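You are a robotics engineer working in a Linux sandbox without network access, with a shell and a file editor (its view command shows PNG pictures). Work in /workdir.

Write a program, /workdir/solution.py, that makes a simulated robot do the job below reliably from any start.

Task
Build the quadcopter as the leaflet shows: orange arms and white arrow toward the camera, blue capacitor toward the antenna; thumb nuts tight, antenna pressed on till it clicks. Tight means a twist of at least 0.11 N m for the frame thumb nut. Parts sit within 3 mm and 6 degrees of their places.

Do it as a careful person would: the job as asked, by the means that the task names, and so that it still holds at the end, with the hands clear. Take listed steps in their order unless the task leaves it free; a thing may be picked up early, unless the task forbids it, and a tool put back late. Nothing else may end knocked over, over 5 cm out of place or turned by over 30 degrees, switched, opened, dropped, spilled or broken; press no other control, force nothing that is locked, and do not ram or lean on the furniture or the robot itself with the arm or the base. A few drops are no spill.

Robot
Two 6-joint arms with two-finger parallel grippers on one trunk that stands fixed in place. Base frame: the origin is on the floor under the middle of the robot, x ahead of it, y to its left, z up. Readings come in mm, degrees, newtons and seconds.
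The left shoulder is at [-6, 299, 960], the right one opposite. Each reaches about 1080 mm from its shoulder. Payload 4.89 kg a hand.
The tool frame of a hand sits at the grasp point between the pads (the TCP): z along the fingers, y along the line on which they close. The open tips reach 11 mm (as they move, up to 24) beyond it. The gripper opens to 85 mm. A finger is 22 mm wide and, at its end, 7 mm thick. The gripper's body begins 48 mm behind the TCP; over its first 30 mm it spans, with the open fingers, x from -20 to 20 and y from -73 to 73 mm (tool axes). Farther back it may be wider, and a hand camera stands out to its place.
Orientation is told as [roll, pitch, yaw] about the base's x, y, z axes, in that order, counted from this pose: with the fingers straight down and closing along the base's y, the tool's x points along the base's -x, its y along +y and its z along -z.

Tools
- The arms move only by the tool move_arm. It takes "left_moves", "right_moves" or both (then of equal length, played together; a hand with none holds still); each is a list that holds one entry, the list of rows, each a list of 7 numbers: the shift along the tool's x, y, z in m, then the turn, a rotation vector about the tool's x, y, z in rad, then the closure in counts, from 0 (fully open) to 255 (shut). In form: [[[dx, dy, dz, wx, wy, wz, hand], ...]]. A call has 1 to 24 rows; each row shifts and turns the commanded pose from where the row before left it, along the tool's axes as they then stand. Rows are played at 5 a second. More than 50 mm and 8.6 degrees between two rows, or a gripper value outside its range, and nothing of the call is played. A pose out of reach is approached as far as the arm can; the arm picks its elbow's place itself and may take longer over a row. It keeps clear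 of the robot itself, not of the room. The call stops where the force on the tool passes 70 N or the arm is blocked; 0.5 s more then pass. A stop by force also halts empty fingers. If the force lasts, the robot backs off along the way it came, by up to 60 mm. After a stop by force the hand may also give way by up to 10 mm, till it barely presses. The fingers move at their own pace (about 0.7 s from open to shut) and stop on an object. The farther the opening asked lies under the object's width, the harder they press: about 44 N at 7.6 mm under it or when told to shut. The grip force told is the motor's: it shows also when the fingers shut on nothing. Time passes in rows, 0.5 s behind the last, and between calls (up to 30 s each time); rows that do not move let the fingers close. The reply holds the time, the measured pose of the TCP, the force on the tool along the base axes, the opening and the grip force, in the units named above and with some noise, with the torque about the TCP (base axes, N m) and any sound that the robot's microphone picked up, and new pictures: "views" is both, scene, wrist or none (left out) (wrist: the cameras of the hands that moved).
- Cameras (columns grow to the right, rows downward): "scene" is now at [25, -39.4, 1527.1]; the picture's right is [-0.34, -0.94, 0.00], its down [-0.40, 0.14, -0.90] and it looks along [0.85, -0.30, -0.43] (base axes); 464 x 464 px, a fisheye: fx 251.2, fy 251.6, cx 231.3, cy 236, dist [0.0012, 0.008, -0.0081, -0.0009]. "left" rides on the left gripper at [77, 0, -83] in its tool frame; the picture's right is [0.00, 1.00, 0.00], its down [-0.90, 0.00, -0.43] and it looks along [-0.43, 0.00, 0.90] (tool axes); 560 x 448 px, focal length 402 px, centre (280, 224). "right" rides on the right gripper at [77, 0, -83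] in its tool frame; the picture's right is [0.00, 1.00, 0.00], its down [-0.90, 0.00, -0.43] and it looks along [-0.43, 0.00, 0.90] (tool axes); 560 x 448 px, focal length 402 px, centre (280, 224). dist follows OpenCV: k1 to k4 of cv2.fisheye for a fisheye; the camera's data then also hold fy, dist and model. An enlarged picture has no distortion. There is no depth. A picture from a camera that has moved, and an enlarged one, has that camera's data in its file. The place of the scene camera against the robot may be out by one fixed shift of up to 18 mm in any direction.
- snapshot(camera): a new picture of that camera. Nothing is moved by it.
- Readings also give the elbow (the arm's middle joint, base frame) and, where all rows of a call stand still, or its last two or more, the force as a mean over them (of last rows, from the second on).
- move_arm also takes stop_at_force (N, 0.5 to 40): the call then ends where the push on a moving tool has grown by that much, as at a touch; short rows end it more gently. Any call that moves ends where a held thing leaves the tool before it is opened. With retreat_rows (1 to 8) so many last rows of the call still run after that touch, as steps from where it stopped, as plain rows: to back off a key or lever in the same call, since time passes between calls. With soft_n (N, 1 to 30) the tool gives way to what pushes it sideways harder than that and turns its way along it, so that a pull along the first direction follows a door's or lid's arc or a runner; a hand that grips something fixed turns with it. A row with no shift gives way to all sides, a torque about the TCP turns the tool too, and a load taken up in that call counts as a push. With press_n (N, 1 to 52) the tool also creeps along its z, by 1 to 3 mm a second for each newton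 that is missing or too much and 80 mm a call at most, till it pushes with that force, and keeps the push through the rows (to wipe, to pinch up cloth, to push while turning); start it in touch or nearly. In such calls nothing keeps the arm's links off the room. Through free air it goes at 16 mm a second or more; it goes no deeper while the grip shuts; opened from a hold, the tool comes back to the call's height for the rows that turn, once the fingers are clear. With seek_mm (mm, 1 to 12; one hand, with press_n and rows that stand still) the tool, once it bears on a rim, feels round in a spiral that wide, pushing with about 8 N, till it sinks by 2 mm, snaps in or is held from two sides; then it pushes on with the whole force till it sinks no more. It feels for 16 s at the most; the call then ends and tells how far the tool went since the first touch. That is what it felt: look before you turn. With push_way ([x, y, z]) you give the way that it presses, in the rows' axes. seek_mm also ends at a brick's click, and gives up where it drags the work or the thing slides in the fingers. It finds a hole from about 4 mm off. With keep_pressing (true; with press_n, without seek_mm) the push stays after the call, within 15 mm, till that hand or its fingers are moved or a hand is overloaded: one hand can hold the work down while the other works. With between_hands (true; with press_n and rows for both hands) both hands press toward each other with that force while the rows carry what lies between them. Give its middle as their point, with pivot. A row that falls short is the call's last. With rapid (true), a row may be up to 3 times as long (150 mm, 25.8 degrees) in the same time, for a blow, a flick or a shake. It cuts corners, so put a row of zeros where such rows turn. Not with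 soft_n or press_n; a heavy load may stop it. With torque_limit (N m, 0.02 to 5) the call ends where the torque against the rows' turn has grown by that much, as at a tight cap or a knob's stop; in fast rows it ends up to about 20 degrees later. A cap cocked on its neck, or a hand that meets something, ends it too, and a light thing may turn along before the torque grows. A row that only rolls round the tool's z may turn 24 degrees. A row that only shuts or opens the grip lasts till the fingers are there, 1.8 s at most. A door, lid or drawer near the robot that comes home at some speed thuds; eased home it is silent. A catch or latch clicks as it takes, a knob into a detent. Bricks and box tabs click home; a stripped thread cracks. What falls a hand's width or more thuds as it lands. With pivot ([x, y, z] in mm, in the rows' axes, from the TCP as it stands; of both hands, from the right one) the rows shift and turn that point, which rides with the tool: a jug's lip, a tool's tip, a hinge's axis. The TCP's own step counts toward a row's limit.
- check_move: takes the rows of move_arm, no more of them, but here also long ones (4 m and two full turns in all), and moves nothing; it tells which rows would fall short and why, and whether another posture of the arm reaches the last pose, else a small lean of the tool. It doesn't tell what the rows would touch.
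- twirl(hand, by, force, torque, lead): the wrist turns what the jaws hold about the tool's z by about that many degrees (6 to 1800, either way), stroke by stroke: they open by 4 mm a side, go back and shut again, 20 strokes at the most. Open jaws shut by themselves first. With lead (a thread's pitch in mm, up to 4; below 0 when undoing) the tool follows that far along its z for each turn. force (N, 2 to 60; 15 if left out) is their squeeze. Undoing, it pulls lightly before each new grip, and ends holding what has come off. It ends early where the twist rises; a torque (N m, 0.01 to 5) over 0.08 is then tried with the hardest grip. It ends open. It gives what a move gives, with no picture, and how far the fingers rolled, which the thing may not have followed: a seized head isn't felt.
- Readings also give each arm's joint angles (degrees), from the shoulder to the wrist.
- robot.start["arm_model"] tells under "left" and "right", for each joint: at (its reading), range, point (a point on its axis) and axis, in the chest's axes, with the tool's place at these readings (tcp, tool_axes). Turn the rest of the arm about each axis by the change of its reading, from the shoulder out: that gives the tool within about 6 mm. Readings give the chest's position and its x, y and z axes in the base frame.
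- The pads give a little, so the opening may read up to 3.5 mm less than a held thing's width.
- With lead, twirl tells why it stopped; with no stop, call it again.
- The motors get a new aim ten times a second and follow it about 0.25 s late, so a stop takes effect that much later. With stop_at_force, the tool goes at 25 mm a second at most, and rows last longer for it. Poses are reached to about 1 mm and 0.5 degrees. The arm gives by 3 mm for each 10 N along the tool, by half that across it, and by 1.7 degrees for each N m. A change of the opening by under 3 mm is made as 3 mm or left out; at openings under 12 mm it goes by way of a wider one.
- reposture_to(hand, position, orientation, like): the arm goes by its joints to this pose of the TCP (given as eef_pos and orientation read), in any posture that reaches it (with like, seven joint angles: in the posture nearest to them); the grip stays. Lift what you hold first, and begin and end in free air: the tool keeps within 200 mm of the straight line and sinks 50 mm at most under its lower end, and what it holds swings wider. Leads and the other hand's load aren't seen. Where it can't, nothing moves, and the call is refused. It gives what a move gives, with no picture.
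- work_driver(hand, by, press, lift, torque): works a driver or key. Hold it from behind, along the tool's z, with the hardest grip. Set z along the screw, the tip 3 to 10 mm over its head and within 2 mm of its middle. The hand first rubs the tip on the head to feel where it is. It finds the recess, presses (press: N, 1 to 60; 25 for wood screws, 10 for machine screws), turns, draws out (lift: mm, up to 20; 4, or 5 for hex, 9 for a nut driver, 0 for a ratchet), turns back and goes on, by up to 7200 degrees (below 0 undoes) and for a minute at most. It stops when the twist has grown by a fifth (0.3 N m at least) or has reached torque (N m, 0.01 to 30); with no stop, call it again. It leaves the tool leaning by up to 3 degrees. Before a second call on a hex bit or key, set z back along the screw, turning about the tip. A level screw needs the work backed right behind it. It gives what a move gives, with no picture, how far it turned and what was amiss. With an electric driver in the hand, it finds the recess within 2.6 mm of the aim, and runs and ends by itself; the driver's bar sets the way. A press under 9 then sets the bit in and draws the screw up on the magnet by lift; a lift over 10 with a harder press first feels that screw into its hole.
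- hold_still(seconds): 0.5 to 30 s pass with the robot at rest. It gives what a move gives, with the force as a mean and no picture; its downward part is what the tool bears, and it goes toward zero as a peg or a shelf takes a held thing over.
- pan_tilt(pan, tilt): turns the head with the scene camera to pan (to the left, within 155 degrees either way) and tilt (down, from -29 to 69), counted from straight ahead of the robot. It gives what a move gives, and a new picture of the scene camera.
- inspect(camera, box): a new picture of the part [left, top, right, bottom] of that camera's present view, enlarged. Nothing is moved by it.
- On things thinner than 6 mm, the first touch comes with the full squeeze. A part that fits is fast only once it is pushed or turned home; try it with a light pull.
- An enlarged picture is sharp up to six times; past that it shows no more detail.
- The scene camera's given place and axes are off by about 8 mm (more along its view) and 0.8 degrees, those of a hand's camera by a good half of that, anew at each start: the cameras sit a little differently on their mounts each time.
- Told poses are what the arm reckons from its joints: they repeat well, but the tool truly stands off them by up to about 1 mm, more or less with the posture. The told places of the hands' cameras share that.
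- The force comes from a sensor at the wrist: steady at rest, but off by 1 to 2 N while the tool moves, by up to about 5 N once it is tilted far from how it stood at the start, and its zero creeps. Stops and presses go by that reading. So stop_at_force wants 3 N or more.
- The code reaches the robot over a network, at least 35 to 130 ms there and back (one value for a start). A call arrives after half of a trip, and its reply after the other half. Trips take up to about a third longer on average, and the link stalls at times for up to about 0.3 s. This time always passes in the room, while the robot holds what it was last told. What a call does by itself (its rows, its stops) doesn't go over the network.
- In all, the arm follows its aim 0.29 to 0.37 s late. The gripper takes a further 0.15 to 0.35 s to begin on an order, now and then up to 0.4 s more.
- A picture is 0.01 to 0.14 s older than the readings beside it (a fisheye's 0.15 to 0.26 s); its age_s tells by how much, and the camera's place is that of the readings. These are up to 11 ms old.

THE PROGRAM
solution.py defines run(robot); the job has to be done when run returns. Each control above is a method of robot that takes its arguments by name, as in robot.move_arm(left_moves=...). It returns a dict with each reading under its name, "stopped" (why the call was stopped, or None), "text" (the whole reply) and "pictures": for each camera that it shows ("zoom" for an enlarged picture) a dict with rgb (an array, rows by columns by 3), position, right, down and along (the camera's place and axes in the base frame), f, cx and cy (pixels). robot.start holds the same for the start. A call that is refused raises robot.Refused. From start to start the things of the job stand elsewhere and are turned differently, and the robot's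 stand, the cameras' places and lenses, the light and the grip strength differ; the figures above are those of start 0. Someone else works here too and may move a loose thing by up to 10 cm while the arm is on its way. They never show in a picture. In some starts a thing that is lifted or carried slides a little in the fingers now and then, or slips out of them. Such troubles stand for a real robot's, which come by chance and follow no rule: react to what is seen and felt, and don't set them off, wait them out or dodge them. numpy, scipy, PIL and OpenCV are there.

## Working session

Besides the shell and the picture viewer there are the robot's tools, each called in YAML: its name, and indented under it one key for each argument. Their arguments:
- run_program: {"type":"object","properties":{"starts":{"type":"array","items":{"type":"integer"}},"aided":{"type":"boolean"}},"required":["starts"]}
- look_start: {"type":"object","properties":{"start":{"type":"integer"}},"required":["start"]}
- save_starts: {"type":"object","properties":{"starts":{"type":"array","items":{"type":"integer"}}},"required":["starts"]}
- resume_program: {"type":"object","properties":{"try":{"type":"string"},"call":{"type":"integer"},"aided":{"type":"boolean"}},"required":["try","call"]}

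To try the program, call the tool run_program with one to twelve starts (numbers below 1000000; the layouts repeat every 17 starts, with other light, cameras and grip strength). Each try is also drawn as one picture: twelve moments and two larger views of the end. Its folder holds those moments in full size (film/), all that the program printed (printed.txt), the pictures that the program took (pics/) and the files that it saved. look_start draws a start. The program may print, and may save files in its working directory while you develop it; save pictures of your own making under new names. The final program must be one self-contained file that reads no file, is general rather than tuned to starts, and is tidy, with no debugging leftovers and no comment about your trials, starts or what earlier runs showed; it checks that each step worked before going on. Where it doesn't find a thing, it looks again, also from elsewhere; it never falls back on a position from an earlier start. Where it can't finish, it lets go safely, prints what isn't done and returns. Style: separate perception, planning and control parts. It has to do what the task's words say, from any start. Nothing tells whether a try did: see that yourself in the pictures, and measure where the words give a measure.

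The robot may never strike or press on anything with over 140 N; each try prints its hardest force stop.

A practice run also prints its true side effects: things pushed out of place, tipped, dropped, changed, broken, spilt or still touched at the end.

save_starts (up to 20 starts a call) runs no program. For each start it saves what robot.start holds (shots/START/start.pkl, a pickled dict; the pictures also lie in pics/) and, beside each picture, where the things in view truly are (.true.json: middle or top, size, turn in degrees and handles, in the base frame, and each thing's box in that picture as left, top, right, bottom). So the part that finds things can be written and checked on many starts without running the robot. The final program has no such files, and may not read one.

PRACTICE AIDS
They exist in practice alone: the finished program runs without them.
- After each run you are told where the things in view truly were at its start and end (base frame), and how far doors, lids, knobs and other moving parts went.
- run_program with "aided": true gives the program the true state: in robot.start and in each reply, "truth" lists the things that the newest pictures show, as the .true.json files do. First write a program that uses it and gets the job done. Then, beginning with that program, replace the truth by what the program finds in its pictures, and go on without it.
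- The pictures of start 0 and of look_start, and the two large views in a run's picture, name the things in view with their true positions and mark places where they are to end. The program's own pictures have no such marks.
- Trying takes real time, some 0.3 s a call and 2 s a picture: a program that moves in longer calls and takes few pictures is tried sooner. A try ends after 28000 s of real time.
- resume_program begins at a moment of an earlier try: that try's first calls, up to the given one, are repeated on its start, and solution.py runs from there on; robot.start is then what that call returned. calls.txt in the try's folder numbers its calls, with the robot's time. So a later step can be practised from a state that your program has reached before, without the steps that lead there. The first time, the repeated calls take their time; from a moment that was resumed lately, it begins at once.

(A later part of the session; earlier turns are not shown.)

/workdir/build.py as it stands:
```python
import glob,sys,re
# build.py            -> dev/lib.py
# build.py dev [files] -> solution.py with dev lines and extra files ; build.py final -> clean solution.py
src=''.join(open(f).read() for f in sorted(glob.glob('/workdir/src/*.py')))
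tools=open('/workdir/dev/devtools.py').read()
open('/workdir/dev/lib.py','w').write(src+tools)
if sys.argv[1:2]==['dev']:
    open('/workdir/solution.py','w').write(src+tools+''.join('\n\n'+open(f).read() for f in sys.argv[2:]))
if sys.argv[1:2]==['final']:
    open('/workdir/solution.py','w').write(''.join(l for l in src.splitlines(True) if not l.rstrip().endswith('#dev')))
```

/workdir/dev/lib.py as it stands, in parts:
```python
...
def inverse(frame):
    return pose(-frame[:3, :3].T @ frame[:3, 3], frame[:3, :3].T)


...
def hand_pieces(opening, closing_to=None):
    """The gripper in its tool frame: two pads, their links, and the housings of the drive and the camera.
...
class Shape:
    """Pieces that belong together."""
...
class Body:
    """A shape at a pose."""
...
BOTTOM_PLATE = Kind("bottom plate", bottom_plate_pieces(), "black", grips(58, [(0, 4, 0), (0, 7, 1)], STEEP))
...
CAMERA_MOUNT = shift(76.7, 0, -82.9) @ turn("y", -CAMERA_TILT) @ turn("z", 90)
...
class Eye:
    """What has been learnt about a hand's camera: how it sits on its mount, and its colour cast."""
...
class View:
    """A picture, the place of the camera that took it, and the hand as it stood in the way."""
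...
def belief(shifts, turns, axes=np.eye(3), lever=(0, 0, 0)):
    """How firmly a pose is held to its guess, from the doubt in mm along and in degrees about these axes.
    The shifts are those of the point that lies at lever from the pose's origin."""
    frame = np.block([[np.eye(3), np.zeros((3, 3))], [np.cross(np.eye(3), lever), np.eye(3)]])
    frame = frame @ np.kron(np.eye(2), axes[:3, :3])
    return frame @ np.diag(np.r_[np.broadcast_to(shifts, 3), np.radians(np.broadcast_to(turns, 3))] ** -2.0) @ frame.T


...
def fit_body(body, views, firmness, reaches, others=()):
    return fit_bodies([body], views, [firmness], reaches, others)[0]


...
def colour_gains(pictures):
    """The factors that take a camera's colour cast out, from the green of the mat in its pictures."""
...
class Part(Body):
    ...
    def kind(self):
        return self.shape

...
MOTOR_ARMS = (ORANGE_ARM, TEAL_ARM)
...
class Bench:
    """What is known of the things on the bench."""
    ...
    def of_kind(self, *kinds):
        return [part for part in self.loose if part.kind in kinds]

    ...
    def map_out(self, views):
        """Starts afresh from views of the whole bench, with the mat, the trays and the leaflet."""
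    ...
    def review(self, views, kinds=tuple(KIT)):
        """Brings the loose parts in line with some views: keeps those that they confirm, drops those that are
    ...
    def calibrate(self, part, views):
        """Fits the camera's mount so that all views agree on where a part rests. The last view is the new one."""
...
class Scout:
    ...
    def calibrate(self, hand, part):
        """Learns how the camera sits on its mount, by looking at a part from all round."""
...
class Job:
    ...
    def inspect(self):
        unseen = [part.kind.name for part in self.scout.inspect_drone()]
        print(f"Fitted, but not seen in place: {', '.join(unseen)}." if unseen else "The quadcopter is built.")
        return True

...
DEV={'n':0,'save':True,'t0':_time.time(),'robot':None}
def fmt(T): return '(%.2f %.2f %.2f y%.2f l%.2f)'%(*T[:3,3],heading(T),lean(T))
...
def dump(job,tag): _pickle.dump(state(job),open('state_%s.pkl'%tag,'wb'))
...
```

View /workdir/pics/a.png

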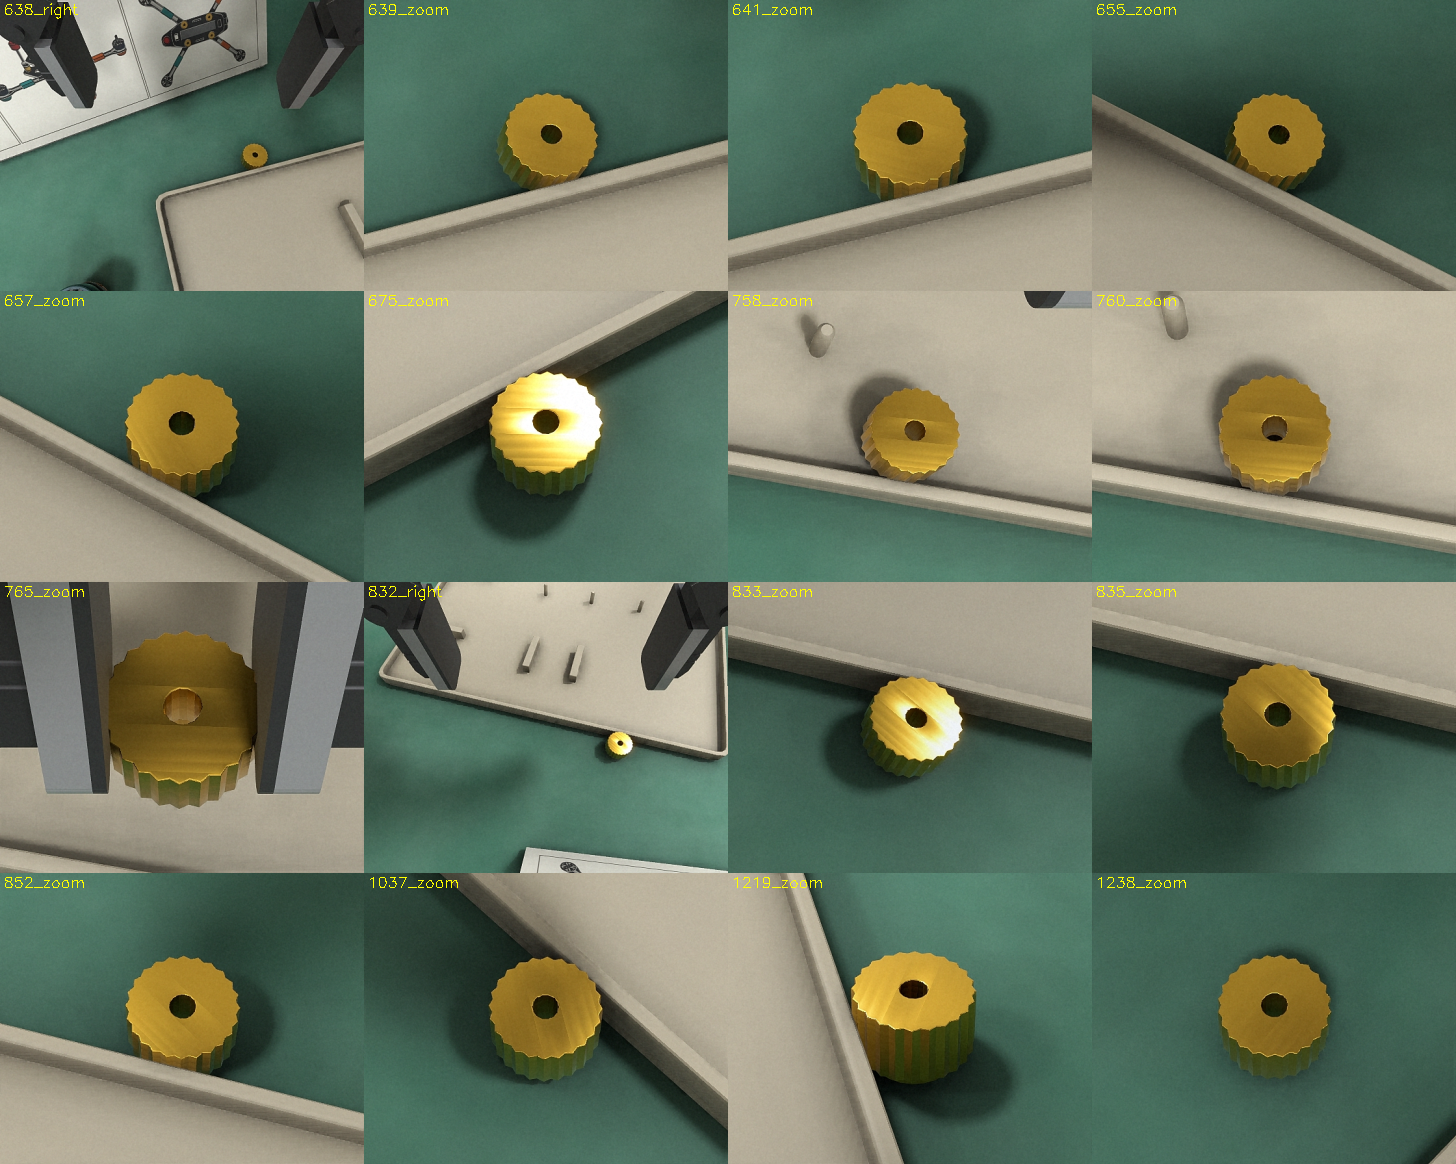

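```bash
cd /workdir; grep -v "#dev" src/f_planning.py
```

```text
class Relief:
    """The heights of what stands on the bench, on a grid of 1 mm. Hands and parts come down from above."""

    CORNER = np.array([350.0, -1150.0])
    SIZE = np.array([1100, 1850])

    def __init__(self, bodies):
        self.heights = np.full(self.SIZE, TABLE_Z, np.float32)
        for body in bodies:
            points = place(body.pose, body.shape.skin)
            np.maximum.at(self.heights, self.cells(points), points[:, 2].astype(np.float32))
        self.widened = {}

    def cells(self, points):
        cells = np.clip(np.rint(points[..., :2] - self.CORNER).astype(int), 0, self.SIZE - 1)
        return cells[..., 0], cells[..., 1]

    def widened_by(self, margin):
        if margin not in self.widened:
            outline = cv2.MORPH_ELLIPSE if margin < 7 else cv2.MORPH_RECT
            self.widened[margin] = cv2.dilate(self.heights, cv2.getStructuringElement(outline, (2 * margin + 1,) * 2))
        return self.widened[margin]

    def height(self, points, margin):
        """The top of whatever lies within the margin of each point, seen from above."""
        return self.widened_by(margin)[self.cells(points)]

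    def gap(self, frames, points, margin):
        """For each frame, how far these points of it stay above everything."""
        batches = (place_all(batch, points) for batch in np.array_split(frames, len(frames) // 200 + 1))
        return np.concatenate([(world[..., 2] - self.height(world, margin)).min(1) for world in batches])

    def room(self, points, above):
        """How far each point is, seen from above, from anything that is higher than that."""
        return cv2.distanceTransform(np.uint8(self.widened_by(2) <= above), cv2.DIST_L2, 5)[self.cells(points)]


def is_buried(bench, part, ignoring=()):
    """Whether something broader than a pin lies over the part."""
    own, cover = (Relief(bodies).widened_by(1) for bodies in ([part], bench.bodies([part, *ignoring, *bench.fixtures])))
    return cv2.erode(np.uint8((own > TABLE_Z) & (cover > own + 1)), np.ones((8, 8), np.uint8)).any()


@lru_cache(maxsize=None)
def hand_skin(width, play):
    """Points on the pads as they close on this width from play mm a side, and on the rest of the hand."""
    pieces = hand_pieces(min(width + 2 * play, FULLY_OPEN), width)
    return (thinned(np.vstack([piece.surface(3.0) for piece in pieces[:2]]), 2.5),
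            thinned(np.vstack([piece.surface(12.0) for piece in pieces[2:]]), 12.0))


def swept_hand():
    """Points on the hand with its fingers at any opening."""
    return np.vstack(hand_skin(0, FULLY_OPEN))


GRIP_PLAYS = {5.0: 0.0, 2.5: 1.0}     # how far the pads stand off a part before they close, and the cost of each
RELEASE_PLAY = 2.5
LIFT = 70.0
WRIST_RADIUS = 55
TAKING_SLANT, LEAVING_SLANT = 62, 77
SETTLING = 3.0                        # how far a part that is being righted may sink once it is let go
RELAY_COST = 2.0


def slants(tools):
    """How far the hand leans from straight down."""
    return np.degrees(np.arccos(np.clip(-tools[:, 2, 2], -1, 1)))


def tool_costs(kinematics, relief, tools, width, play, steepest=TAKING_SLANT):
    """What it costs for the hand to come down to each of these poses; infinite where it cannot."""
    pads, rest = hand_skin(width, play)
    costs = np.full(len(tools), np.inf)
    uneven = np.abs(tools[:, 2, 1])     # one pad higher than the other
    free = np.flatnonzero((slants(tools) < steepest) & (uneven < 0.6) & kinematics.may_reach(tools))
    free = free[relief.gap(tools[free], pads[::12], 2) > 0.5]
    gaps = relief.gap(tools[free], pads, 2)
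    free, gaps = free[gaps > 0.5], gaps[gaps > 0.5]
    if len(free):
        angles, reached = kinematics.solve(tools[free])
        reached &= kinematics.reaches(shift(z=LIFT) @ tools[free]) & (relief.gap(tools[free], rest, 9) > 2)
        wrist = kinematics.chain(angles)[1][:, 3:5]
        reached &= (wrist[..., 2] - relief.height(wrist, WRIST_RADIUS) > WRIST_RADIUS).all(1)
        strain = (angles[:, 5] / 170) ** 2 * 0.6 + np.maximum(40 - angles[:, kinematics.ELBOW], 0) / 25
        squeeze = np.maximum(1.5 - gaps, 0) + 1.2 * (relief.gap(tools[free], pads, 4) < 0.5)
        costs[free] = np.where(reached, strain + squeeze + slants(tools[free]) / 24 + 4 * uneven[free], np.inf)
    return costs


def wariness(mishaps, tools):
    """An extra cost for tool poses like those at which things have gone wrong; infinite after several mishaps."""
    scale = np.array([0.63, 0.63, 0.63, 15.0])
    costs = sum(5 * np.exp(-(((tools - mishap)[:, :3] / scale) ** 2).sum((1, 2))) for mishap in mishaps)
    return np.where(costs > 11, np.inf, costs)


@lru_cache(maxsize=None)
def grips_at(kind, number, leaving):
    """The grips with which a part can be taken from, or left on, a bare floor in the rest with this number."""
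    usable, poses = set(), kind.rests[number] @ kind.turns
    for grip in kind.all_grips:
        tools = poses @ grip.tool
        tools = tools[(slants(tools) < (LEAVING_SLANT if leaving else TAKING_SLANT)) & (np.abs(tools[:, 2, 1]) < 0.1)]
        points = np.vstack(hand_skin(grip.width, RELEASE_PLAY)) if len(tools) else UP[None]
        if ((tools[:, 2, :3] @ points.T).min(1) + tools[:, 2, 3] + leaving * SETTLING > 0.5).any():
            usable.add(grip)
    return usable


class Stances:
    """For each of some poses of a part and each of some grips: the cheapest way for a hand to stand there,
    with the part's pose turned so that the grip applies, and the play of the pads."""

    def __init__(self, hand, relief, kind, poses, grip_list, plays, steepest):
        self.grips = grip_list
        turned_poses = np.reshape(poses, (-1, 1, 4, 4)) @ kind.turns
        costs = np.full((len(turned_poses), len(grip_list), len(kind.turns), len(plays)), np.inf)
        for width, (n, (play, extra)) in itertools.product({g.width for g in grip_list}, enumerate(plays.items())):
            chosen = [k for k, grip in enumerate(grip_list) if grip.width == width]
            tools = turned_poses[:, None] @ np.array([grip_list[k].tool for k in chosen])[:, None]
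            flat = tools.reshape(-1, 4, 4)
            flat = tool_costs(hand.kinematics, relief, flat, width, play, steepest) + wariness(hand.mishaps, flat)
            costs[..., n][:, chosen] = flat.reshape(tools.shape[:3]) + extra
        costs = costs.reshape(*costs.shape[:2], len(kind.turns) * len(plays))
        turn_index, play_index = np.divmod(costs.argmin(2), len(plays))
        self.costs = costs.min(2)
        self.poses = turned_poses[np.arange(len(turned_poses))[:, None], turn_index]
        self.plays = np.array(list(plays))[play_index]

    def ranked_grips(self):
        """The grips that can be used at the first pose, the cheapest first."""
        totals = self.costs[0] + [grip.cost for grip in self.grips]
        return [self.grips[k] for k in np.argsort(totals) if np.isfinite(totals[k])]


@dataclass
class Transfer:
    """One hand brings a part from start to goal without letting go. The grip applies to both poses."""
    cost: float
    hand: object
    part: Part
    grip: Grip
    play: float
    start: np.ndarray
    goal: np.ndarray
    final: bool = False     # whether the goal is the part's seat


@dataclass
class Drag:
    """One hand presses its shut fingertips on a part that it cannot grip, and draws it along the bench."""
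    cost: float
    hand: object
    part: Part
    tool: np.ndarray
    way: np.ndarray


class Planner:
    """Plans the moves of one part, among the other things as they now lie. A thorough plan tries all grips."""

    def __init__(self, bench, part, thorough=False, ignoring=()):
        self.bench, self.part, self.kind, self.thorough = bench, part, part.kind, thorough
        part.pose = part.kind.squared(part.pose)
        self.relief, self.own = Relief(bench.bodies(but=[part, *ignoring])), Relief([part])
        self.buried = is_buried(bench, part, ignoring)
        self.usable = {}

    def usable_grips(self, hand):
        """The grips with which the hand can take the part as it lies, the cheapest first."""
        if hand not in self.usable:
            grip_list = self.kind.all_grips if self.thorough else self.kind.grips
            self.usable[hand] = self.taking(hand, self.part.pose, grip_list).ranked_grips()
        return self.usable[hand]

    def taking(self, hand, poses, grip_list):
        return Stances(hand, self.relief, self.kind, poses, grip_list, GRIP_PLAYS, TAKING_SLANT)

    def leaving(self, hand, poses, grip_list):
        return Stances(hand, self.relief, self.kind, poses, grip_list, {RELEASE_PLAY: 0.0}, LEAVING_SLANT)

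    def transfer(self, hand, taking, leaving, extra=0.0):
        """The cheapest transfer to any of the poses of leaving, each of which may have an extra cost."""
        totals = taking.costs + leaving.costs + [grip.cost for grip in taking.grips] + np.reshape(extra, (-1, 1))
        if self.buried or not np.isfinite(totals).any():
            return None
        i, k = np.unravel_index(totals.argmin(), totals.shape)
        return Transfer(totals[i, k], hand, self.part, taking.grips[k], taking.plays[0, k], taking.poses[0, k],
                        leaving.poses[i, k])

    def direct(self, hand, goal, grip_list):
        return self.transfer(hand, self.taking(hand, self.part.pose, grip_list), self.leaving(hand, goal, grip_list))

    def free_spots(self, hands, rest):
        """Places where the part can rest in this way on a flat floor, away from the drone and within easy reach
        of these hands, the best first. Each is a set of poses with different headings, with a cost."""
        others = self.bench.bodies(but=[self.part]) + [Body(FINISHED_DRONE, self.bench.site)]
        relief = Relief(others)
        grid = np.mgrid[500:1100:15, -800:400:15].reshape(2, -1).T.astype(float)
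        reach = np.max([np.linalg.norm(grid - hand.kinematics.base[:2], axis=1) for hand in hands], axis=0)
        room = np.minimum(relief.room(grid, TABLE_Z + TRAY_FLOOR + 1), inset(self.bench.outline, grid) - 15)
        costs = (np.maximum(reach - 800, 0) / 60 + np.linalg.norm(grid - self.part.centre[:2], axis=1) / 400
                 + np.maximum(35 - room, 0) / 20 + np.maximum(110 - inset(self.bench.outline, grid), 0) / 50)
        spins = ROUND if not self.kind.round else ROUND[::2] if 45 < lean(rest) < 135 else ROUND[:1]
        headings = np.array(spins) @ shift(*-place(rest, self.kind.centre)[:2]) @ rest
        for k in (k for k in np.argsort(costs) if room[k] > 10):
            floor = self.bench.floor(grid[k])
            poses = shift(*grid[k], floor) @ headings
            points = place_all(poses, self.kind.rough_skin)
            free = (relief.height(points, 6).max(1) < floor + 1) & (inset(self.bench.outline, points).min(1) > 15)
            if free.any():
                yield poses[free], costs[k]

    def resting_place(self, hand, grip):
        """A free spot for the part, which the hand already holds with this grip."""
        for rest in self.kind.rests:
            for poses, _ in itertools.islice(self.free_spots([hand], rest), 100):
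                leaving = self.leaving(hand, raised(poses, SETTLING), [grip])
                if np.isfinite(leaving.costs).any():
                    return leaving.poses[leaving.costs.argmin(), 0]
        return None

    def aside(self, hand, number, helpers=(), onward=lambda poses: 0.0):
        """The cheapest transfer to a free spot, where the part is left in the rest with this number, or as it now
        lies if the number is None. Onward gives the cost of going on from poses there."""
        rest = self.kind.grounded(self.part.pose) if number is None else self.kind.rests[number]
        grip_list = [] if self.buried else self.usable_grips(hand)
        if self.thorough and number is not None:
            grip_list = [grip for grip in grip_list if grip in grips_at(self.kind, number, True)]
        if not grip_list:
            return None
        taking, found = self.taking(hand, self.part.pose, grip_list[:10]), []
        for poses, cost in itertools.islice(self.free_spots([hand, *helpers], rest), 60):
            leaving = self.leaving(hand, raised(poses, SETTLING * self.thorough), taking.grips)
            if np.isfinite(leaving.costs).any():
                found.append(self.transfer(hand, taking, leaving, cost + onward(poses)))
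            if sum(map(bool, found)) >= (4 if self.thorough else 8):
                break
        return cheapest(found)

    def relay(self, fitter, helper, number, grip_list, extra=0.0):
        """The cheapest transfer to a spot where the fitting hand can take the part with one of these grips."""
        def onward(poses):
            return (self.taking(fitter, poses, grip_list).costs + extra).min(1) + RELAY_COST

        return cheapest([self.aside(fitter, number, (), onward), self.aside(helper, number, [fitter], onward)])

    def righting(self, fitter, helper):
        """The cheapest transfer that lays a fallen part so that it can be turned toward upright from there."""
        levels = [round(lean(rest) / 90) for rest in self.kind.rests]
        for level in (1, 2):
            nearer = [grips_at(self.kind, n, True) for n in range(len(levels)) if levels[n] == level - 1]
            found = []
            for number in (n for n in range(len(levels)) if levels[n] == level):
                shared = grips_at(self.kind, number, False) & set().union(*nearer)
                shared = sorted((grip for grip in self.kind.all_grips if grip in shared), key=lambda grip: grip.cost)
                found.append(shared and self.relay(fitter, helper, number, shared[:12]))
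            if any(found):
                return cheapest(found)
        return None

    def toward(self, fitter, helper, goal):
        """The next transfer on the part's way to its seat: straight there, to a spot where the fitting hand can
        get a better grip on it, or, if it has fallen, to a spot where it can be righted."""
        fitting = [grip for grip in self.kind.grips if grip.fits]
        direct = self.direct(fitter, goal, fitting)
        seat_grips = self.leaving(fitter, goal, fitting).ranked_grips()[:10]
        if direct:
            direct.final = True
        if not seat_grips or direct and direct.cost < RELAY_COST + 1.5:
            return direct
        seating = self.leaving(fitter, goal, seat_grips).costs + [grip.cost for grip in seat_grips]
        transfer = cheapest([direct, self.relay(fitter, helper, 0, seat_grips, seating)])
        if transfer or not self.thorough or lean(self.kind.turned_like(self.part.pose, np.eye(4))) < 20:
            return transfer
        return self.righting(fitter, helper)

    def pressing(self, hand):
        """Tool poses that set the shut fingertips on top of the part, with their costs, the cheapest first."""
        turns = np.array([spin @ turn("y", tilt) @ FINGERS_DOWN for spin in ROUND[::2] for tilt in (0, 20, -20, 40)])
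        spots = thinned(place(self.part.pose, self.kind.rough_skin) * (1, 1, 0), 6.0)
        tools = np.vstack([shift(*spot) @ turns @ shift(z=-fingertip(0)) for spot in spots])
        tools[:, 2, 3] -= self.own.gap(tools, hand_skin(0, 0)[0], 0)
        tips = place_all(tools, fingertip(0) * UP[None])[:, 0]
        costs = tool_costs(hand.kinematics, self.relief, raised(tools, 1), 0, 0) + wariness(hand.mishaps, tools)
        costs += np.linalg.norm((tips - self.part.centre)[:, :2], axis=1) / 15 + (tips[:, 2] - TABLE_Z) / 10
        costs += np.maximum(tips[:, 2] - self.own.height(tips, 0), 0) / 2
        best = np.argsort(costs)[:30]
        return tools[best], costs[best]

    def drag(self, hand):
        """The cheapest drag that brings the part to a freer place without catching on anything."""
        points, options = place(self.part.pose, thinned(self.kind.skin, 2.0)), []
        tools, costs = self.pressing(hand)
        for way in (length * spin[:3, 0] for spin in ROUND for length in (15, 30, 45)):
            path = points + np.linspace(0, 1, 6)[:, None, None] * way
            caught = (self.relief.height(path, 0) > path[..., 2] + 1.5).mean(1)
            crowded = np.mean([self.relief.height(path[-1], margin) > TABLE_Z + TRAY_FLOOR + 1 for margin in (4, 15)])
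            if caught.max() < caught[0] + 0.02 and inset(self.bench.outline, path[-1]).min() > 20:
                passing = [tool_costs(hand.kinematics, self.relief, shift(*way * share + UP) @ tools, 0, 0)
                           for share in (0.5, 1)]
                totals = costs + np.max(passing, 0) + 20 * (crowded + 3 * caught[-1]) + np.linalg.norm(way) / 60
                options.append(Drag(totals.min(), hand, self.part, tools[totals.argmin()], way))
        return cheapest(option for option in options if np.isfinite(option.cost))


def cheapest(moves):
    return min(filter(None, moves), key=lambda move: move.cost, default=None)


def clearing(bench, hands, parts):
    """The cheapest move that takes one of these parts to a free spot: upright if it can, else in another rest or as
    it lies, else by dragging it."""
    def any_of(planners, numbers):
        return cheapest(planner.aside(hand, number) for planner in planners for hand in hands
                        for number in [*range(len(planner.kind.rests)), None][numbers])

    plain, thorough = ([Planner(bench, part, option) for part in parts] for option in (False, True))
    return (any_of(plain, np.s_[:1]) or any_of(thorough, np.s_[:1]) or any_of(thorough, np.s_[1:-1])
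            or any_of(thorough, np.s_[-1:]) or cheapest(planner.drag(hand) for planner in plain for hand in hands))


def on_site(bench):
    """The loose parts that lie where the finished drone needs the room."""
    relief = Relief([Body(FINISHED_DRONE, bench.site)])
    return [part for part in bench.loose if part.kind is not BOTTOM_PLATE
            and relief.height(place(part.pose, part.kind.rough_skin), 6).max() > TABLE_Z + 1]


def next_move(bench, fitter, helper, kind, seat):
    """The next move on the way to fitting a part of this kind; what is in the way is moved first."""
    goal, strays, hands = bench.site @ seat, on_site(bench), (fitter, helper)
    parts = [part for part in strays if part.kind is kind] or bench.of_kind(kind)
    move = clearing(bench, hands, [part for part in strays if part not in parts])
    for thorough, margin in ((False, 170), (True, 60)):
        move = move or cheapest(Planner(bench, part, thorough).toward(fitter, helper, goal) for part in parts)
        for part, other in itertools.product(parts, bench.loose):
            if not move and other is not part and (part.near(other, margin) or part.at(goal).near(other, margin)):
                if Planner(bench, part, thorough, [other]).toward(fitter, helper, goal):
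                    move = clearing(bench, hands, [other])
    return move or clearing(bench, hands, parts)


def building_sites(bench, plate, kinematics):
    """Poses for the bottom plate at which the whole drone has room and is in easy reach, the best first."""
    outline = thinned(FINISHED_DRONE.rough_skin * (1, 1, 0), 12.0)
    seats = np.array([seat[:3, 3] for _, seat in LEAFLET_STEPS])
    grid = np.mgrid[600:1000:10, -450:0:10].reshape(2, -1).T
    poses = np.array([plate.pose] + [shift(x, y, TABLE_Z) @ spin for x, y in grid for spin in ROUND])
    reach = np.linalg.norm(place_all(poses, seats)[..., :2] - kinematics.base[:2], axis=2).max(1)
    points = place_all(poses, outline)
    room = np.minimum(Relief(bench.fixtures).room(points, TABLE_Z + 1), inset(bench.outline, points)).min(1)
    blocked = Relief([part for part in bench.loose if part is not plate]).room(points, TABLE_Z + 1).min(1)
    costs = np.maximum(reach - 740, 0) / 40 + np.maximum(30 - room, 0) / 6 + np.clip(25 - blocked, 0, 20) / 6
    costs += np.abs((heading(poses) - heading(plate.pose) + 180) % 360 - 180) / 180
    costs[0] += -1.0 if lean(plate.pose) < 2.5 else np.inf
    return [poses[k] for k in np.argsort(costs) if room[k] > 6]


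def rises(relief, tools, points, lowest=TABLE_Z):
    """How far each tool pose has to be raised for these points of the tool to be well clear of everything."""
    world = place_all(np.asarray(tools), points)
    return np.maximum((np.maximum(relief.height(world, 20) + 14, lowest) - world[..., 2]).max(1), 0)


def crossing(kinematics, relief, start, goal, points, lowest):
    """Waypoints that take these points of the tool straight up, across and straight down, with a rest at each
    corner so that it is not cut."""
    route, poses = [start, *kinematics.route(start, goal)], [start]
    for a, b in zip(route, route[1:]):
        count = int(max(distance(a, b) / 36, angle_between(a, b) / 7.9)) + 1
        poses += [blend(a, b, (k + 1) / count) for k in range(count)]
    levels = np.array([frame[2, 3] for frame in poses])
    lifts = rises(relief, poses, points, lowest)
    heights = np.maximum(ndimage.maximum_filter1d((levels + lifts) * (lifts > 0), 3), levels)
    heights = np.minimum(np.maximum.accumulate(heights), np.maximum.accumulate(heights[::-1])[::-1])
    poses = [raised(frame, lift) for frame, lift in zip(poses, heights - levels)]
    return poses[:1] * 2 * bool(lifts[:2].any()) + poses[1:] + [poses[-1], goal] * bool(lifts[-2:].any())


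def vantage(kinematics, relief, tool, points, aside=0.0):
    """A clear pose at or over this one; if the arm can, so far to one side that it sees from another angle."""
    options = [tool @ shift(y=y) for y in (aside, -aside, 0)]
    lifts = rises(relief, options, points)
    options = [raised(option, lift) for option, lift in zip(options, lifts)]
    return options[int(np.argmin(lifts + (0, 0, 40) + 1000 * ~kinematics.reaches(options)))]


def viewpoint(kinematics, relief, target, span, yaw, tilt):
    """A tool pose from which the camera looks at the target over this span, tilted from straight down.
    The hand leans toward its shoulder as far as it must to get there; None if it cannot."""
    outward = unit((target - kinematics.base) * (1, 1, 0))
    camera = turn("z", yaw) @ turn("y", CAMERA_TILT - tilt) @ FINGERS_DOWN @ pose(rotation=CAMERA_MOUNT[:3, :3])
    tools = [pose(target, from_vector(np.radians(angle) * np.cross(outward, UP))) @ camera @ shift(z=-span)
             @ inverse(CAMERA_MOUNT) for angle in (0, 8, 16, 24, 32)]
    usable = kinematics.reaches(tools) & (rises(relief, tools, swept_hand()) == 0)
    return tools[int(usable.argmax())] if usable.any() else None
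```

```bash
cd /workdir; sed -n 1,140p src/c_vision.py | grep -v "#dev"; cat runs/031_start211/pics/641_zoom.json; cat dev/draw.py
```

```text
# ======================================================================================================
# Perception
# ======================================================================================================

# How the surfaces look once the camera's colour cast is taken out; the first shade is the usual one.
SHADES = {
    "mat": [(78, 118, 97), (42, 68, 55)],
    "tray": [(178, 170, 150), (110, 104, 90)],
    "black": [(46, 46, 45), (26, 25, 24), (68, 68, 67)],
    "grey": [(135, 137, 138)],
    "white": [(232, 234, 228)],
    "steel": [(190, 190, 186), (150, 152, 148)],
    "orange": [(215, 115, 57), (145, 80, 44)],
    "teal": [(50, 145, 146), (48, 112, 113)],
    "red": [(165, 42, 35), (125, 32, 24), (82, 36, 28), (205, 55, 45), (135, 62, 52)],
    "crimson": [(168, 54, 72), (108, 42, 52), (215, 75, 100), (170, 116, 124)],
    "gold": [(170, 132, 42), (120, 95, 42), (235, 205, 92), (245, 240, 180)],
    "yellow": [(190, 158, 62)],
    "purple": [(113, 78, 162), (80, 55, 120)],
    "blue": [(56, 75, 124), (53, 62, 92), (108, 118, 160)],
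    "green": [(52, 91, 63)],
}
ALIKE = [{"gold", "yellow"}, {"mat", "green"}, {"white", "steel", "grey"}]
COLOUR_AXES = np.array([[1 / 3, 1 / 3, 1 / 3], [1, -1, 0], [0.5, 0.5, -1]]) * [[0.6], [1], [1]]


def tone(rgb):
    """Brightness and two colour opponents; their differences do not depend on exposure or colour cast."""
    return np.log(np.asarray(rgb, np.float32) + 12) @ COLOUR_AXES.T.astype(np.float32)


def colour_step(inside, outside):
    """The direction in which the tone changes on passing from the outside colour (the mat, if there is none) to
    the inside one. Brightness counts for little, since shadows and gloss change it too."""
    if "bore" in (inside, outside):
        return np.array([-1.0 if inside == "bore" else 1.0, 0, 0])
    return unit((tone(SHADES[inside][0]) - tone(SHADES[outside or "mat"][0])) * (0.15, 1, 1))


PICTURE = np.array([560.0, 448.0])
FOCAL = 401.5
CAMERA_TILT = 25.5
CAMERA_MOUNT = shift(76.7, 0, -82.9) @ turn("y", -CAMERA_TILT) @ turn("z", 90)


def cast(origin, rays, bodies):
    """For each unit ray: the range of what is met first, and its piece (None where nothing is)."""
    nearest, met = np.full(len(rays), np.inf), np.full(len(rays), None, object)
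    for body in bodies:
        start, local = place(inverse(body.pose), origin), rays @ body.pose[:3, :3]
        for piece in body.pieces if body.crossed_by(start, local) else ():
            reach = piece.entry(start, local)
            closer = reach < nearest
            nearest[closer], met[closer] = reach[closer], piece
    return nearest, met


@dataclass
class Eye:
    """What has been learnt about a hand's camera: how it sits on its mount, and its colour cast."""
    error: np.ndarray = field(default_factory=lambda: np.eye(4))
    gains: np.ndarray = field(default_factory=lambda: np.ones(3))


class View:
    """A picture, the place of the camera that took it, and the hand as it stood in the way."""

    def __init__(self, picture, eye, hand):
        left, _, right = np.linalg.svd(np.stack([picture[k] for k in ("right", "down", "along")], 1))
        self.told = pose(picture["position"], left @ right)
        self.eye = eye
        self.error = np.eye(4)      # of the arm in this posture
        self.focal = float(picture["f"])
        self.centre = np.array([picture["cx"], picture["cy"]]) - 0.5
        self.raw = picture["rgb"]
        self.size = np.array(self.raw.shape[1::-1])
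        self.hand = hand

    @cached_property
    def rgb(self):
        return cv2.GaussianBlur(self.raw.astype(np.float32) * np.float32(self.eye.gains), (0, 0), 0.7)

    @property
    def pose(self):
        return self.told @ self.eye.error @ self.error

    def project(self, points):
        local = place(inverse(self.pose), points)
        return self.centre + self.focal * local[..., :2] / np.maximum(local[..., 2:], 1.0)

    def rays(self, pixels):
        local = np.concatenate([(pixels - self.centre) / self.focal, np.ones(pixels.shape[:-1] + (1,))], -1)
        return unit(local) @ self.pose[:3, :3].T

    def on_plane(self, pixels, z):
        rays = self.rays(pixels)
        return self.pose[:3, 3] + rays * (z - self.pose[2, 3]) / np.minimum(rays[..., 2:], -1e-3)

    def holds(self, pixels, border=0):
        return ((pixels >= border) & (pixels <= self.size - 1 - border)).all(-1)

    def faces(self, body):
        """Whether any of the body lies within the picture."""
        return bool(self.holds(self.project(place(body.pose, body.shape.rough_skin))).any())

    def seen_from(self, frame):
        """The direction in which the camera lies, in this frame."""
        return unit(place(inverse(frame), self.pose[:3, 3]))

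    def cast(self, pixels, bodies):
        return cast(self.pose[:3, 3], self.rays(pixels), bodies)

    def hand_mask(self, margin):
        mask = np.zeros(self.rgb.shape[:2], np.uint8)
        for piece in self.hand.pieces:
            corners = np.clip(self.project(place(self.hand.pose, piece.vertices)), -2e4, 2e4)
            cv2.fillConvexPoly(mask, cv2.convexHull(corners.astype(np.int32)), 1)
        return cv2.dilate(mask, np.ones((2 * margin + 1,) * 2, np.uint8)) > 0


# ---- Measuring things by their edges ----

@dataclass
class Contour:
    """Points of a body's colour edges as one view should show them."""
    points: np.ndarray      # in the body's frame
    normals: np.ndarray     # in the picture, pointing out of the piece
    steps: np.ndarray       # the change of tone to expect
    weights: np.ndarray


def rims(piece, frame, view):
    """The closed lines that may show as edges: each with the sense of its outward normal, and whether it is
    the crease between a plate's lit top and its darker side."""
    pixels = view.project(place(frame, piece.vertices)).astype(np.float32)
    yield piece.vertices[cv2.convexHull(pixels, returnPoints=False).ravel()], 1, False
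    if piece.holes:
        yield piece.vertices[piece.vertices[:, 2] == piece.high[2]], 1, True
{"position": [823.4, -403.5, 904.9], "right": [0.283, 0.9591, -0.0017], "down": [0.8648, -0.2545, 0.433], "along": [0.4149, -0.124, -0.9014], "f": 1703.5, "cx": 301.2, "cy": 255.8, "age_s": 0.08}import numpy as np,cv2,pickle,glob,time,json
from lib import *
DEV['save']=False
def tile(ims,out,cols=3,rot=True):
    ims=[i[::-1,::-1] if rot else i for i in ims]
    h=max(i.shape[0] for i in ims); w=max(i.shape[1] for i in ims); cols=min(cols,len(ims))
    W=np.zeros((h*((len(ims)+cols-1)//cols),w*cols,3),np.uint8)
    for k,i in enumerate(ims): W[k//cols*h:k//cols*h+i.shape[0],k%cols*w:k%cols*w+i.shape[1]]=i
    cv2.imwrite(out,W[...,::-1])
DOWN=FINGERS_DOWN
def toolpose(p,o): return pose(p,Rotation.from_euler('xyz',o,degrees=True).as_matrix())@DOWN
def replies(run,pics=True):
    f=open(glob.glob('/workdir/runs/%s*/replies.pkl'%run)[0],'rb'); out=[]
    while True:
        try: n,kw,r=pickle.load(f)
        except Exception: return out
        if pics:
            for p in r['pictures'].values(): p['rgb']=cv2.imdecode(p['rgb'],1)
        out.append((n,kw,r))
```

```bash
cd /workdir; python3 build.py >/dev/null; cat > dev/fp.py <<'EOF'
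# replay from the saved pictures of a final-build run
from draw import *
import os,lib
class Pics:
    def __init__(s,run):
        s.dir='/workdir/runs/%s/pics'%run; s.eyes={'left':Eye(),'right':Eye()}
        s.names=sorted((os.path.basename(f)[:-4] for f in glob.glob(s.dir+'/*.png')),key=lambda n:int(n.split('_')[0]))[3:]
        s.b=Bench()
    def view(s,name,side='right',opening=85.2):
        p=json.load(open('%s/%s.json'%(s.dir,name))); p['rgb']=cv2.imread('%s/%s.png'%(s.dir,name))[...,::-1].copy()
        side=name.split('_')[1] if 'zoom' not in name else side
        v=View(p,s.eyes[side],None); v.hand=Body(Shape(hand_pieces(opening)[:4]),v.told@inverse(CAMERA_MOUNT)); return v
    def survey(s):
        b=s.b; views=[s.view(n) for n in s.names[:10]]
        for e in s.eyes.values(): e.gains=colour_gains([v.raw for v in views if v.eye is e])
        b.map_out(views); b.review(views,(*MOTOR_ARMS,BOTTOM_PLATE))
        plates,arms=b.of_kind(BOTTOM_PLATE),b.of_kind(*MOTOR_ARMS); middle=np.mean([p.centre for p in arms],axis=0)-(40,0,0)
        for part,names,side in((plates[0],s.names[10:18],'right'),(min(arms,key=lambda p:np.linalg.norm(p.centre-middle)),s.names[18:26],'left')):
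            vs=[]
            for n in names: vs.append(s.view(n,side)); b.calibrate(part,vs)
        b.map_out(views); b.review(views); return views
EOF
cat > dev/t50.py <<'EOF'
from fp import *
class R: n=0
DEV['robot']=R()
r=Pics('031_start211'); vs=r.survey(); b=r.b
print([fmt(f.pose) for f in b.fixtures])
for p in b.loose: print(p.kind.name,fmt(p.pose))
tray=b.fixtures[1]
for n in ['638_right','647_right','649_right','651_right','654_right','832_right','757_right']:
    v=r.view(n); f=fit_body(tray,[v],belief((4,4,0.1),(0.05,0.05,2)),(6,3,1.5)); print(n,fmt(f.pose),f.support,f.length)
pickle.dump((r.eyes,[f.pose for f in b.fixtures]),open('/tmp/t50.pkl','wb'))
import inspect; print(inspect.getsource(show))
EOF
python3 dev/t50.py 2>&1 | grep -v "measure\|new " | cut -c1-170
```

```text
#0    leaflet (946.02 -264.42 740.00 y7.00 l0.00) 418.76
#0    tray (778.00 136.00 740.00 y3.00 l0.00) (774.90 135.90 739.77 y2.97 l0.08) 0.78
#0    tray (758.00 -488.00 740.00 y0.00 l0.00) (756.71 -489.03 739.78 y-0.04 l0.05) 0.64
#0    calibrate 1 0.00 (784.10 -194.57 740.00 y-151.73 l0.01) 0.93 [-0.06 0.54 -4.83 | -0.04 0.24 0.11]
#0    calibrate 2 2.02 (788.04 -192.89 739.99 y-151.61 l0.02) 0.89 [1.46 3.88 -3.16 | -0.07 0.30 0.05]
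#0    calibrate 3 0.63 (788.48 -192.94 739.99 y-151.58 l0.03) 0.89 [1.46 4.15 -2.86 | -0.08 0.27 -0.02]
#0    calibrate 4 0.00 (788.58 -192.93 739.99 y-151.57 l0.03) 0.88 [1.31 4.35 -2.75 | -0.05 0.30 -0.03]
#0    calibrate 5 0.67 (788.55 -192.89 740.00 y-151.53 l0.02) 0.88 [1.30 4.34 -2.75 | -0.06 0.32 -0.06]
#0    calibrate 6 0.00 (788.62 -192.94 740.01 y-151.29 l0.01) 0.90 [1.03 4.33 -2.80 | -0.07 0.38 -0.29]
#0    calibrate 7 0.00 (788.55 -192.91 740.01 y-151.34 l0.02) 0.91 [1.20 4.28 -2.82 | -0.08 0.35 -0.25]
#0    calibrate 8 0.00 (788.59 -192.82 740.02 y-151.38 l0.05) 0.91 [1.35 4.21 -2.79 | -0.11 0.33 -0.22]
#0    calibrate 1 0.00 (757.98 146.36 755.23 y-86.92 l0.13) 0.90 [0.04 0.26 -2.27 | -0.08 -0.01 -0.01]
#0    calibrate 2 1.81 (761.18 144.01 755.11 y-87.01 l0.07) 0.87 [-1.80 3.44 -0.92 | -0.02 -0.09 0.05]
#0    calibrate 3 0.92 (761.76 143.43 754.96 y-87.09 l0.05) 0.85 [-2.54 3.71 -0.69 | -0.06 -0.07 0.11]
#0    calibrate 4 0.62 (761.37 143.48 754.78 y-86.91 l0.11) 0.82 [-0.85 4.66 -1.62 | 0.20 -0.46 -0.12]
#0    calibrate 5 0.92 (761.79 143.33 754.83 y-87.07 l0.10) 0.86 [-1.93 3.60 -0.76 | -0.11 -0.25 0.05]
#0    calibrate 6 0.81 (761.56 143.40 754.86 y-86.66 l0.10) 0.87 [-2.15 3.76 -0.79 | -0.11 -0.19 -0.35]
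#0    calibrate 7 1.47 (761.57 143.10 754.66 y-86.56 l0.20) 0.88 [-2.14 3.48 -0.53 | -0.14 -0.24 -0.49]
#0    calibrate 8 0.65 (761.59 143.14 754.79 y-86.62 l0.13) 0.89 [-2.26 3.36 -0.56 | -0.17 -0.21 -0.38]
#0    leaflet (952.36 -262.35 740.00 y7.00 l0.00) 414.87
#0    tray (782.00 132.00 740.00 y3.00 l0.00) (779.44 132.02 740.26 y2.92 l0.13) 0.71
#0    tray (764.00 -486.00 740.00 y0.00 l0.00) (761.19 -485.17 740.06 y-0.00 l0.05) 0.86
['(779.44 132.02 740.26 y2.92 l0.13)', '(761.19 -485.17 740.06 y-0.00 l0.05)', '(952.36 -262.35 740.00 y7.00 l0.00)']
teal motor arm (761.53 142.63 751.45 y-86.88 l1.93)
orange motor arm (812.17 145.46 751.04 y-87.20 l2.09)
teal motor arm (865.42 147.59 743.39 y-89.35 l6.70)
orange motor arm (711.83 140.66 754.21 y-86.71 l0.43)
bottom plate (788.35 -192.43 740.27 y-151.67 l0.09)
top plate (766.46 -588.25 753.58 y-0.11 l0.38)
clamp plate (645.34 -490.06 749.84 y89.81 l16.41)
speed controller (785.60 -395.24 744.59 y-89.75 l0.05)
flight controller (843.50 -393.12 744.24 y-89.88 l0.01)
nose camera (720.19 242.04 743.97 y-33.54 l0.00)
thumb nut (896.90 -424.81 740.06 y-3.89 l0.00)
thumb nut (703.59 -423.05 744.04 y-5.45 l0.01)
standoff (736.17 -405.90 743.99 y1.50 l0.00)
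antenna (818.65 226.95 743.94 y1.80 l0.01)
thumb nut (903.41 -504.85 740.07 y-2.07 l0.00)
thumb nut (715.49 -356.97 744.12 y-5.19 l0.00)
standoff (804.33 -516.13 744.02 y-2.38 l0.01)
standoff (881.71 -566.21 740.08 y2.82 l0.01)
standoff (641.76 -597.71 740.04 y1.01 l0.00)
638_right (761.18 -485.48 740.06 y-1.18 l0.05) 0.384615378698225 75.0
647_right (761.17 -485.89 740.06 y-1.27 l0.05) 0.38356163858134745 84.0
649_right (761.18 -485.48 740.06 y-1.26 l0.05) 0.3376623332771126 78.0
651_right (761.20 -484.84 740.04 y-1.22 l0.06) 0.3918918865960556 87.0
654_right (761.18 -485.46 740.06 y-1.30 l0.05) 0.4519230725776628 141.0
832_right (769.08 -484.52 740.06 y-1.26 l0.05) 0.17647058564013846 36.0
757_right (761.19 -484.91 740.06 y-1.26 l0.05) 0.5714285646258505 144.0
def show(tag,views,bodies,others=(),hand=False):
    if not DEV['save']: return
    r=DEV['robot']
    desc=lambda b:(getattr(b.shape,'name',None) or ('drone',[(q.kind.name,q.seat) for q in DEV['job'].bench.fitted]),b.pose)
    _pickle.dump(dict(tag=tag,n=r.n,views=[(v.call,v.told,v.eye.error,v.eye.gains,v.hand.pose,v.opening) for v in views],bodies=[desc(b) for b in bodies],others=[desc(b) 
    for i,v in enumerate(views):
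        cv2.imwrite('o%04d_%s%d.jpg'%(r.n if r else 0,tag,i),overlay(v,bodies,others,hand=hand)[::-1,::-1,::-1])
```

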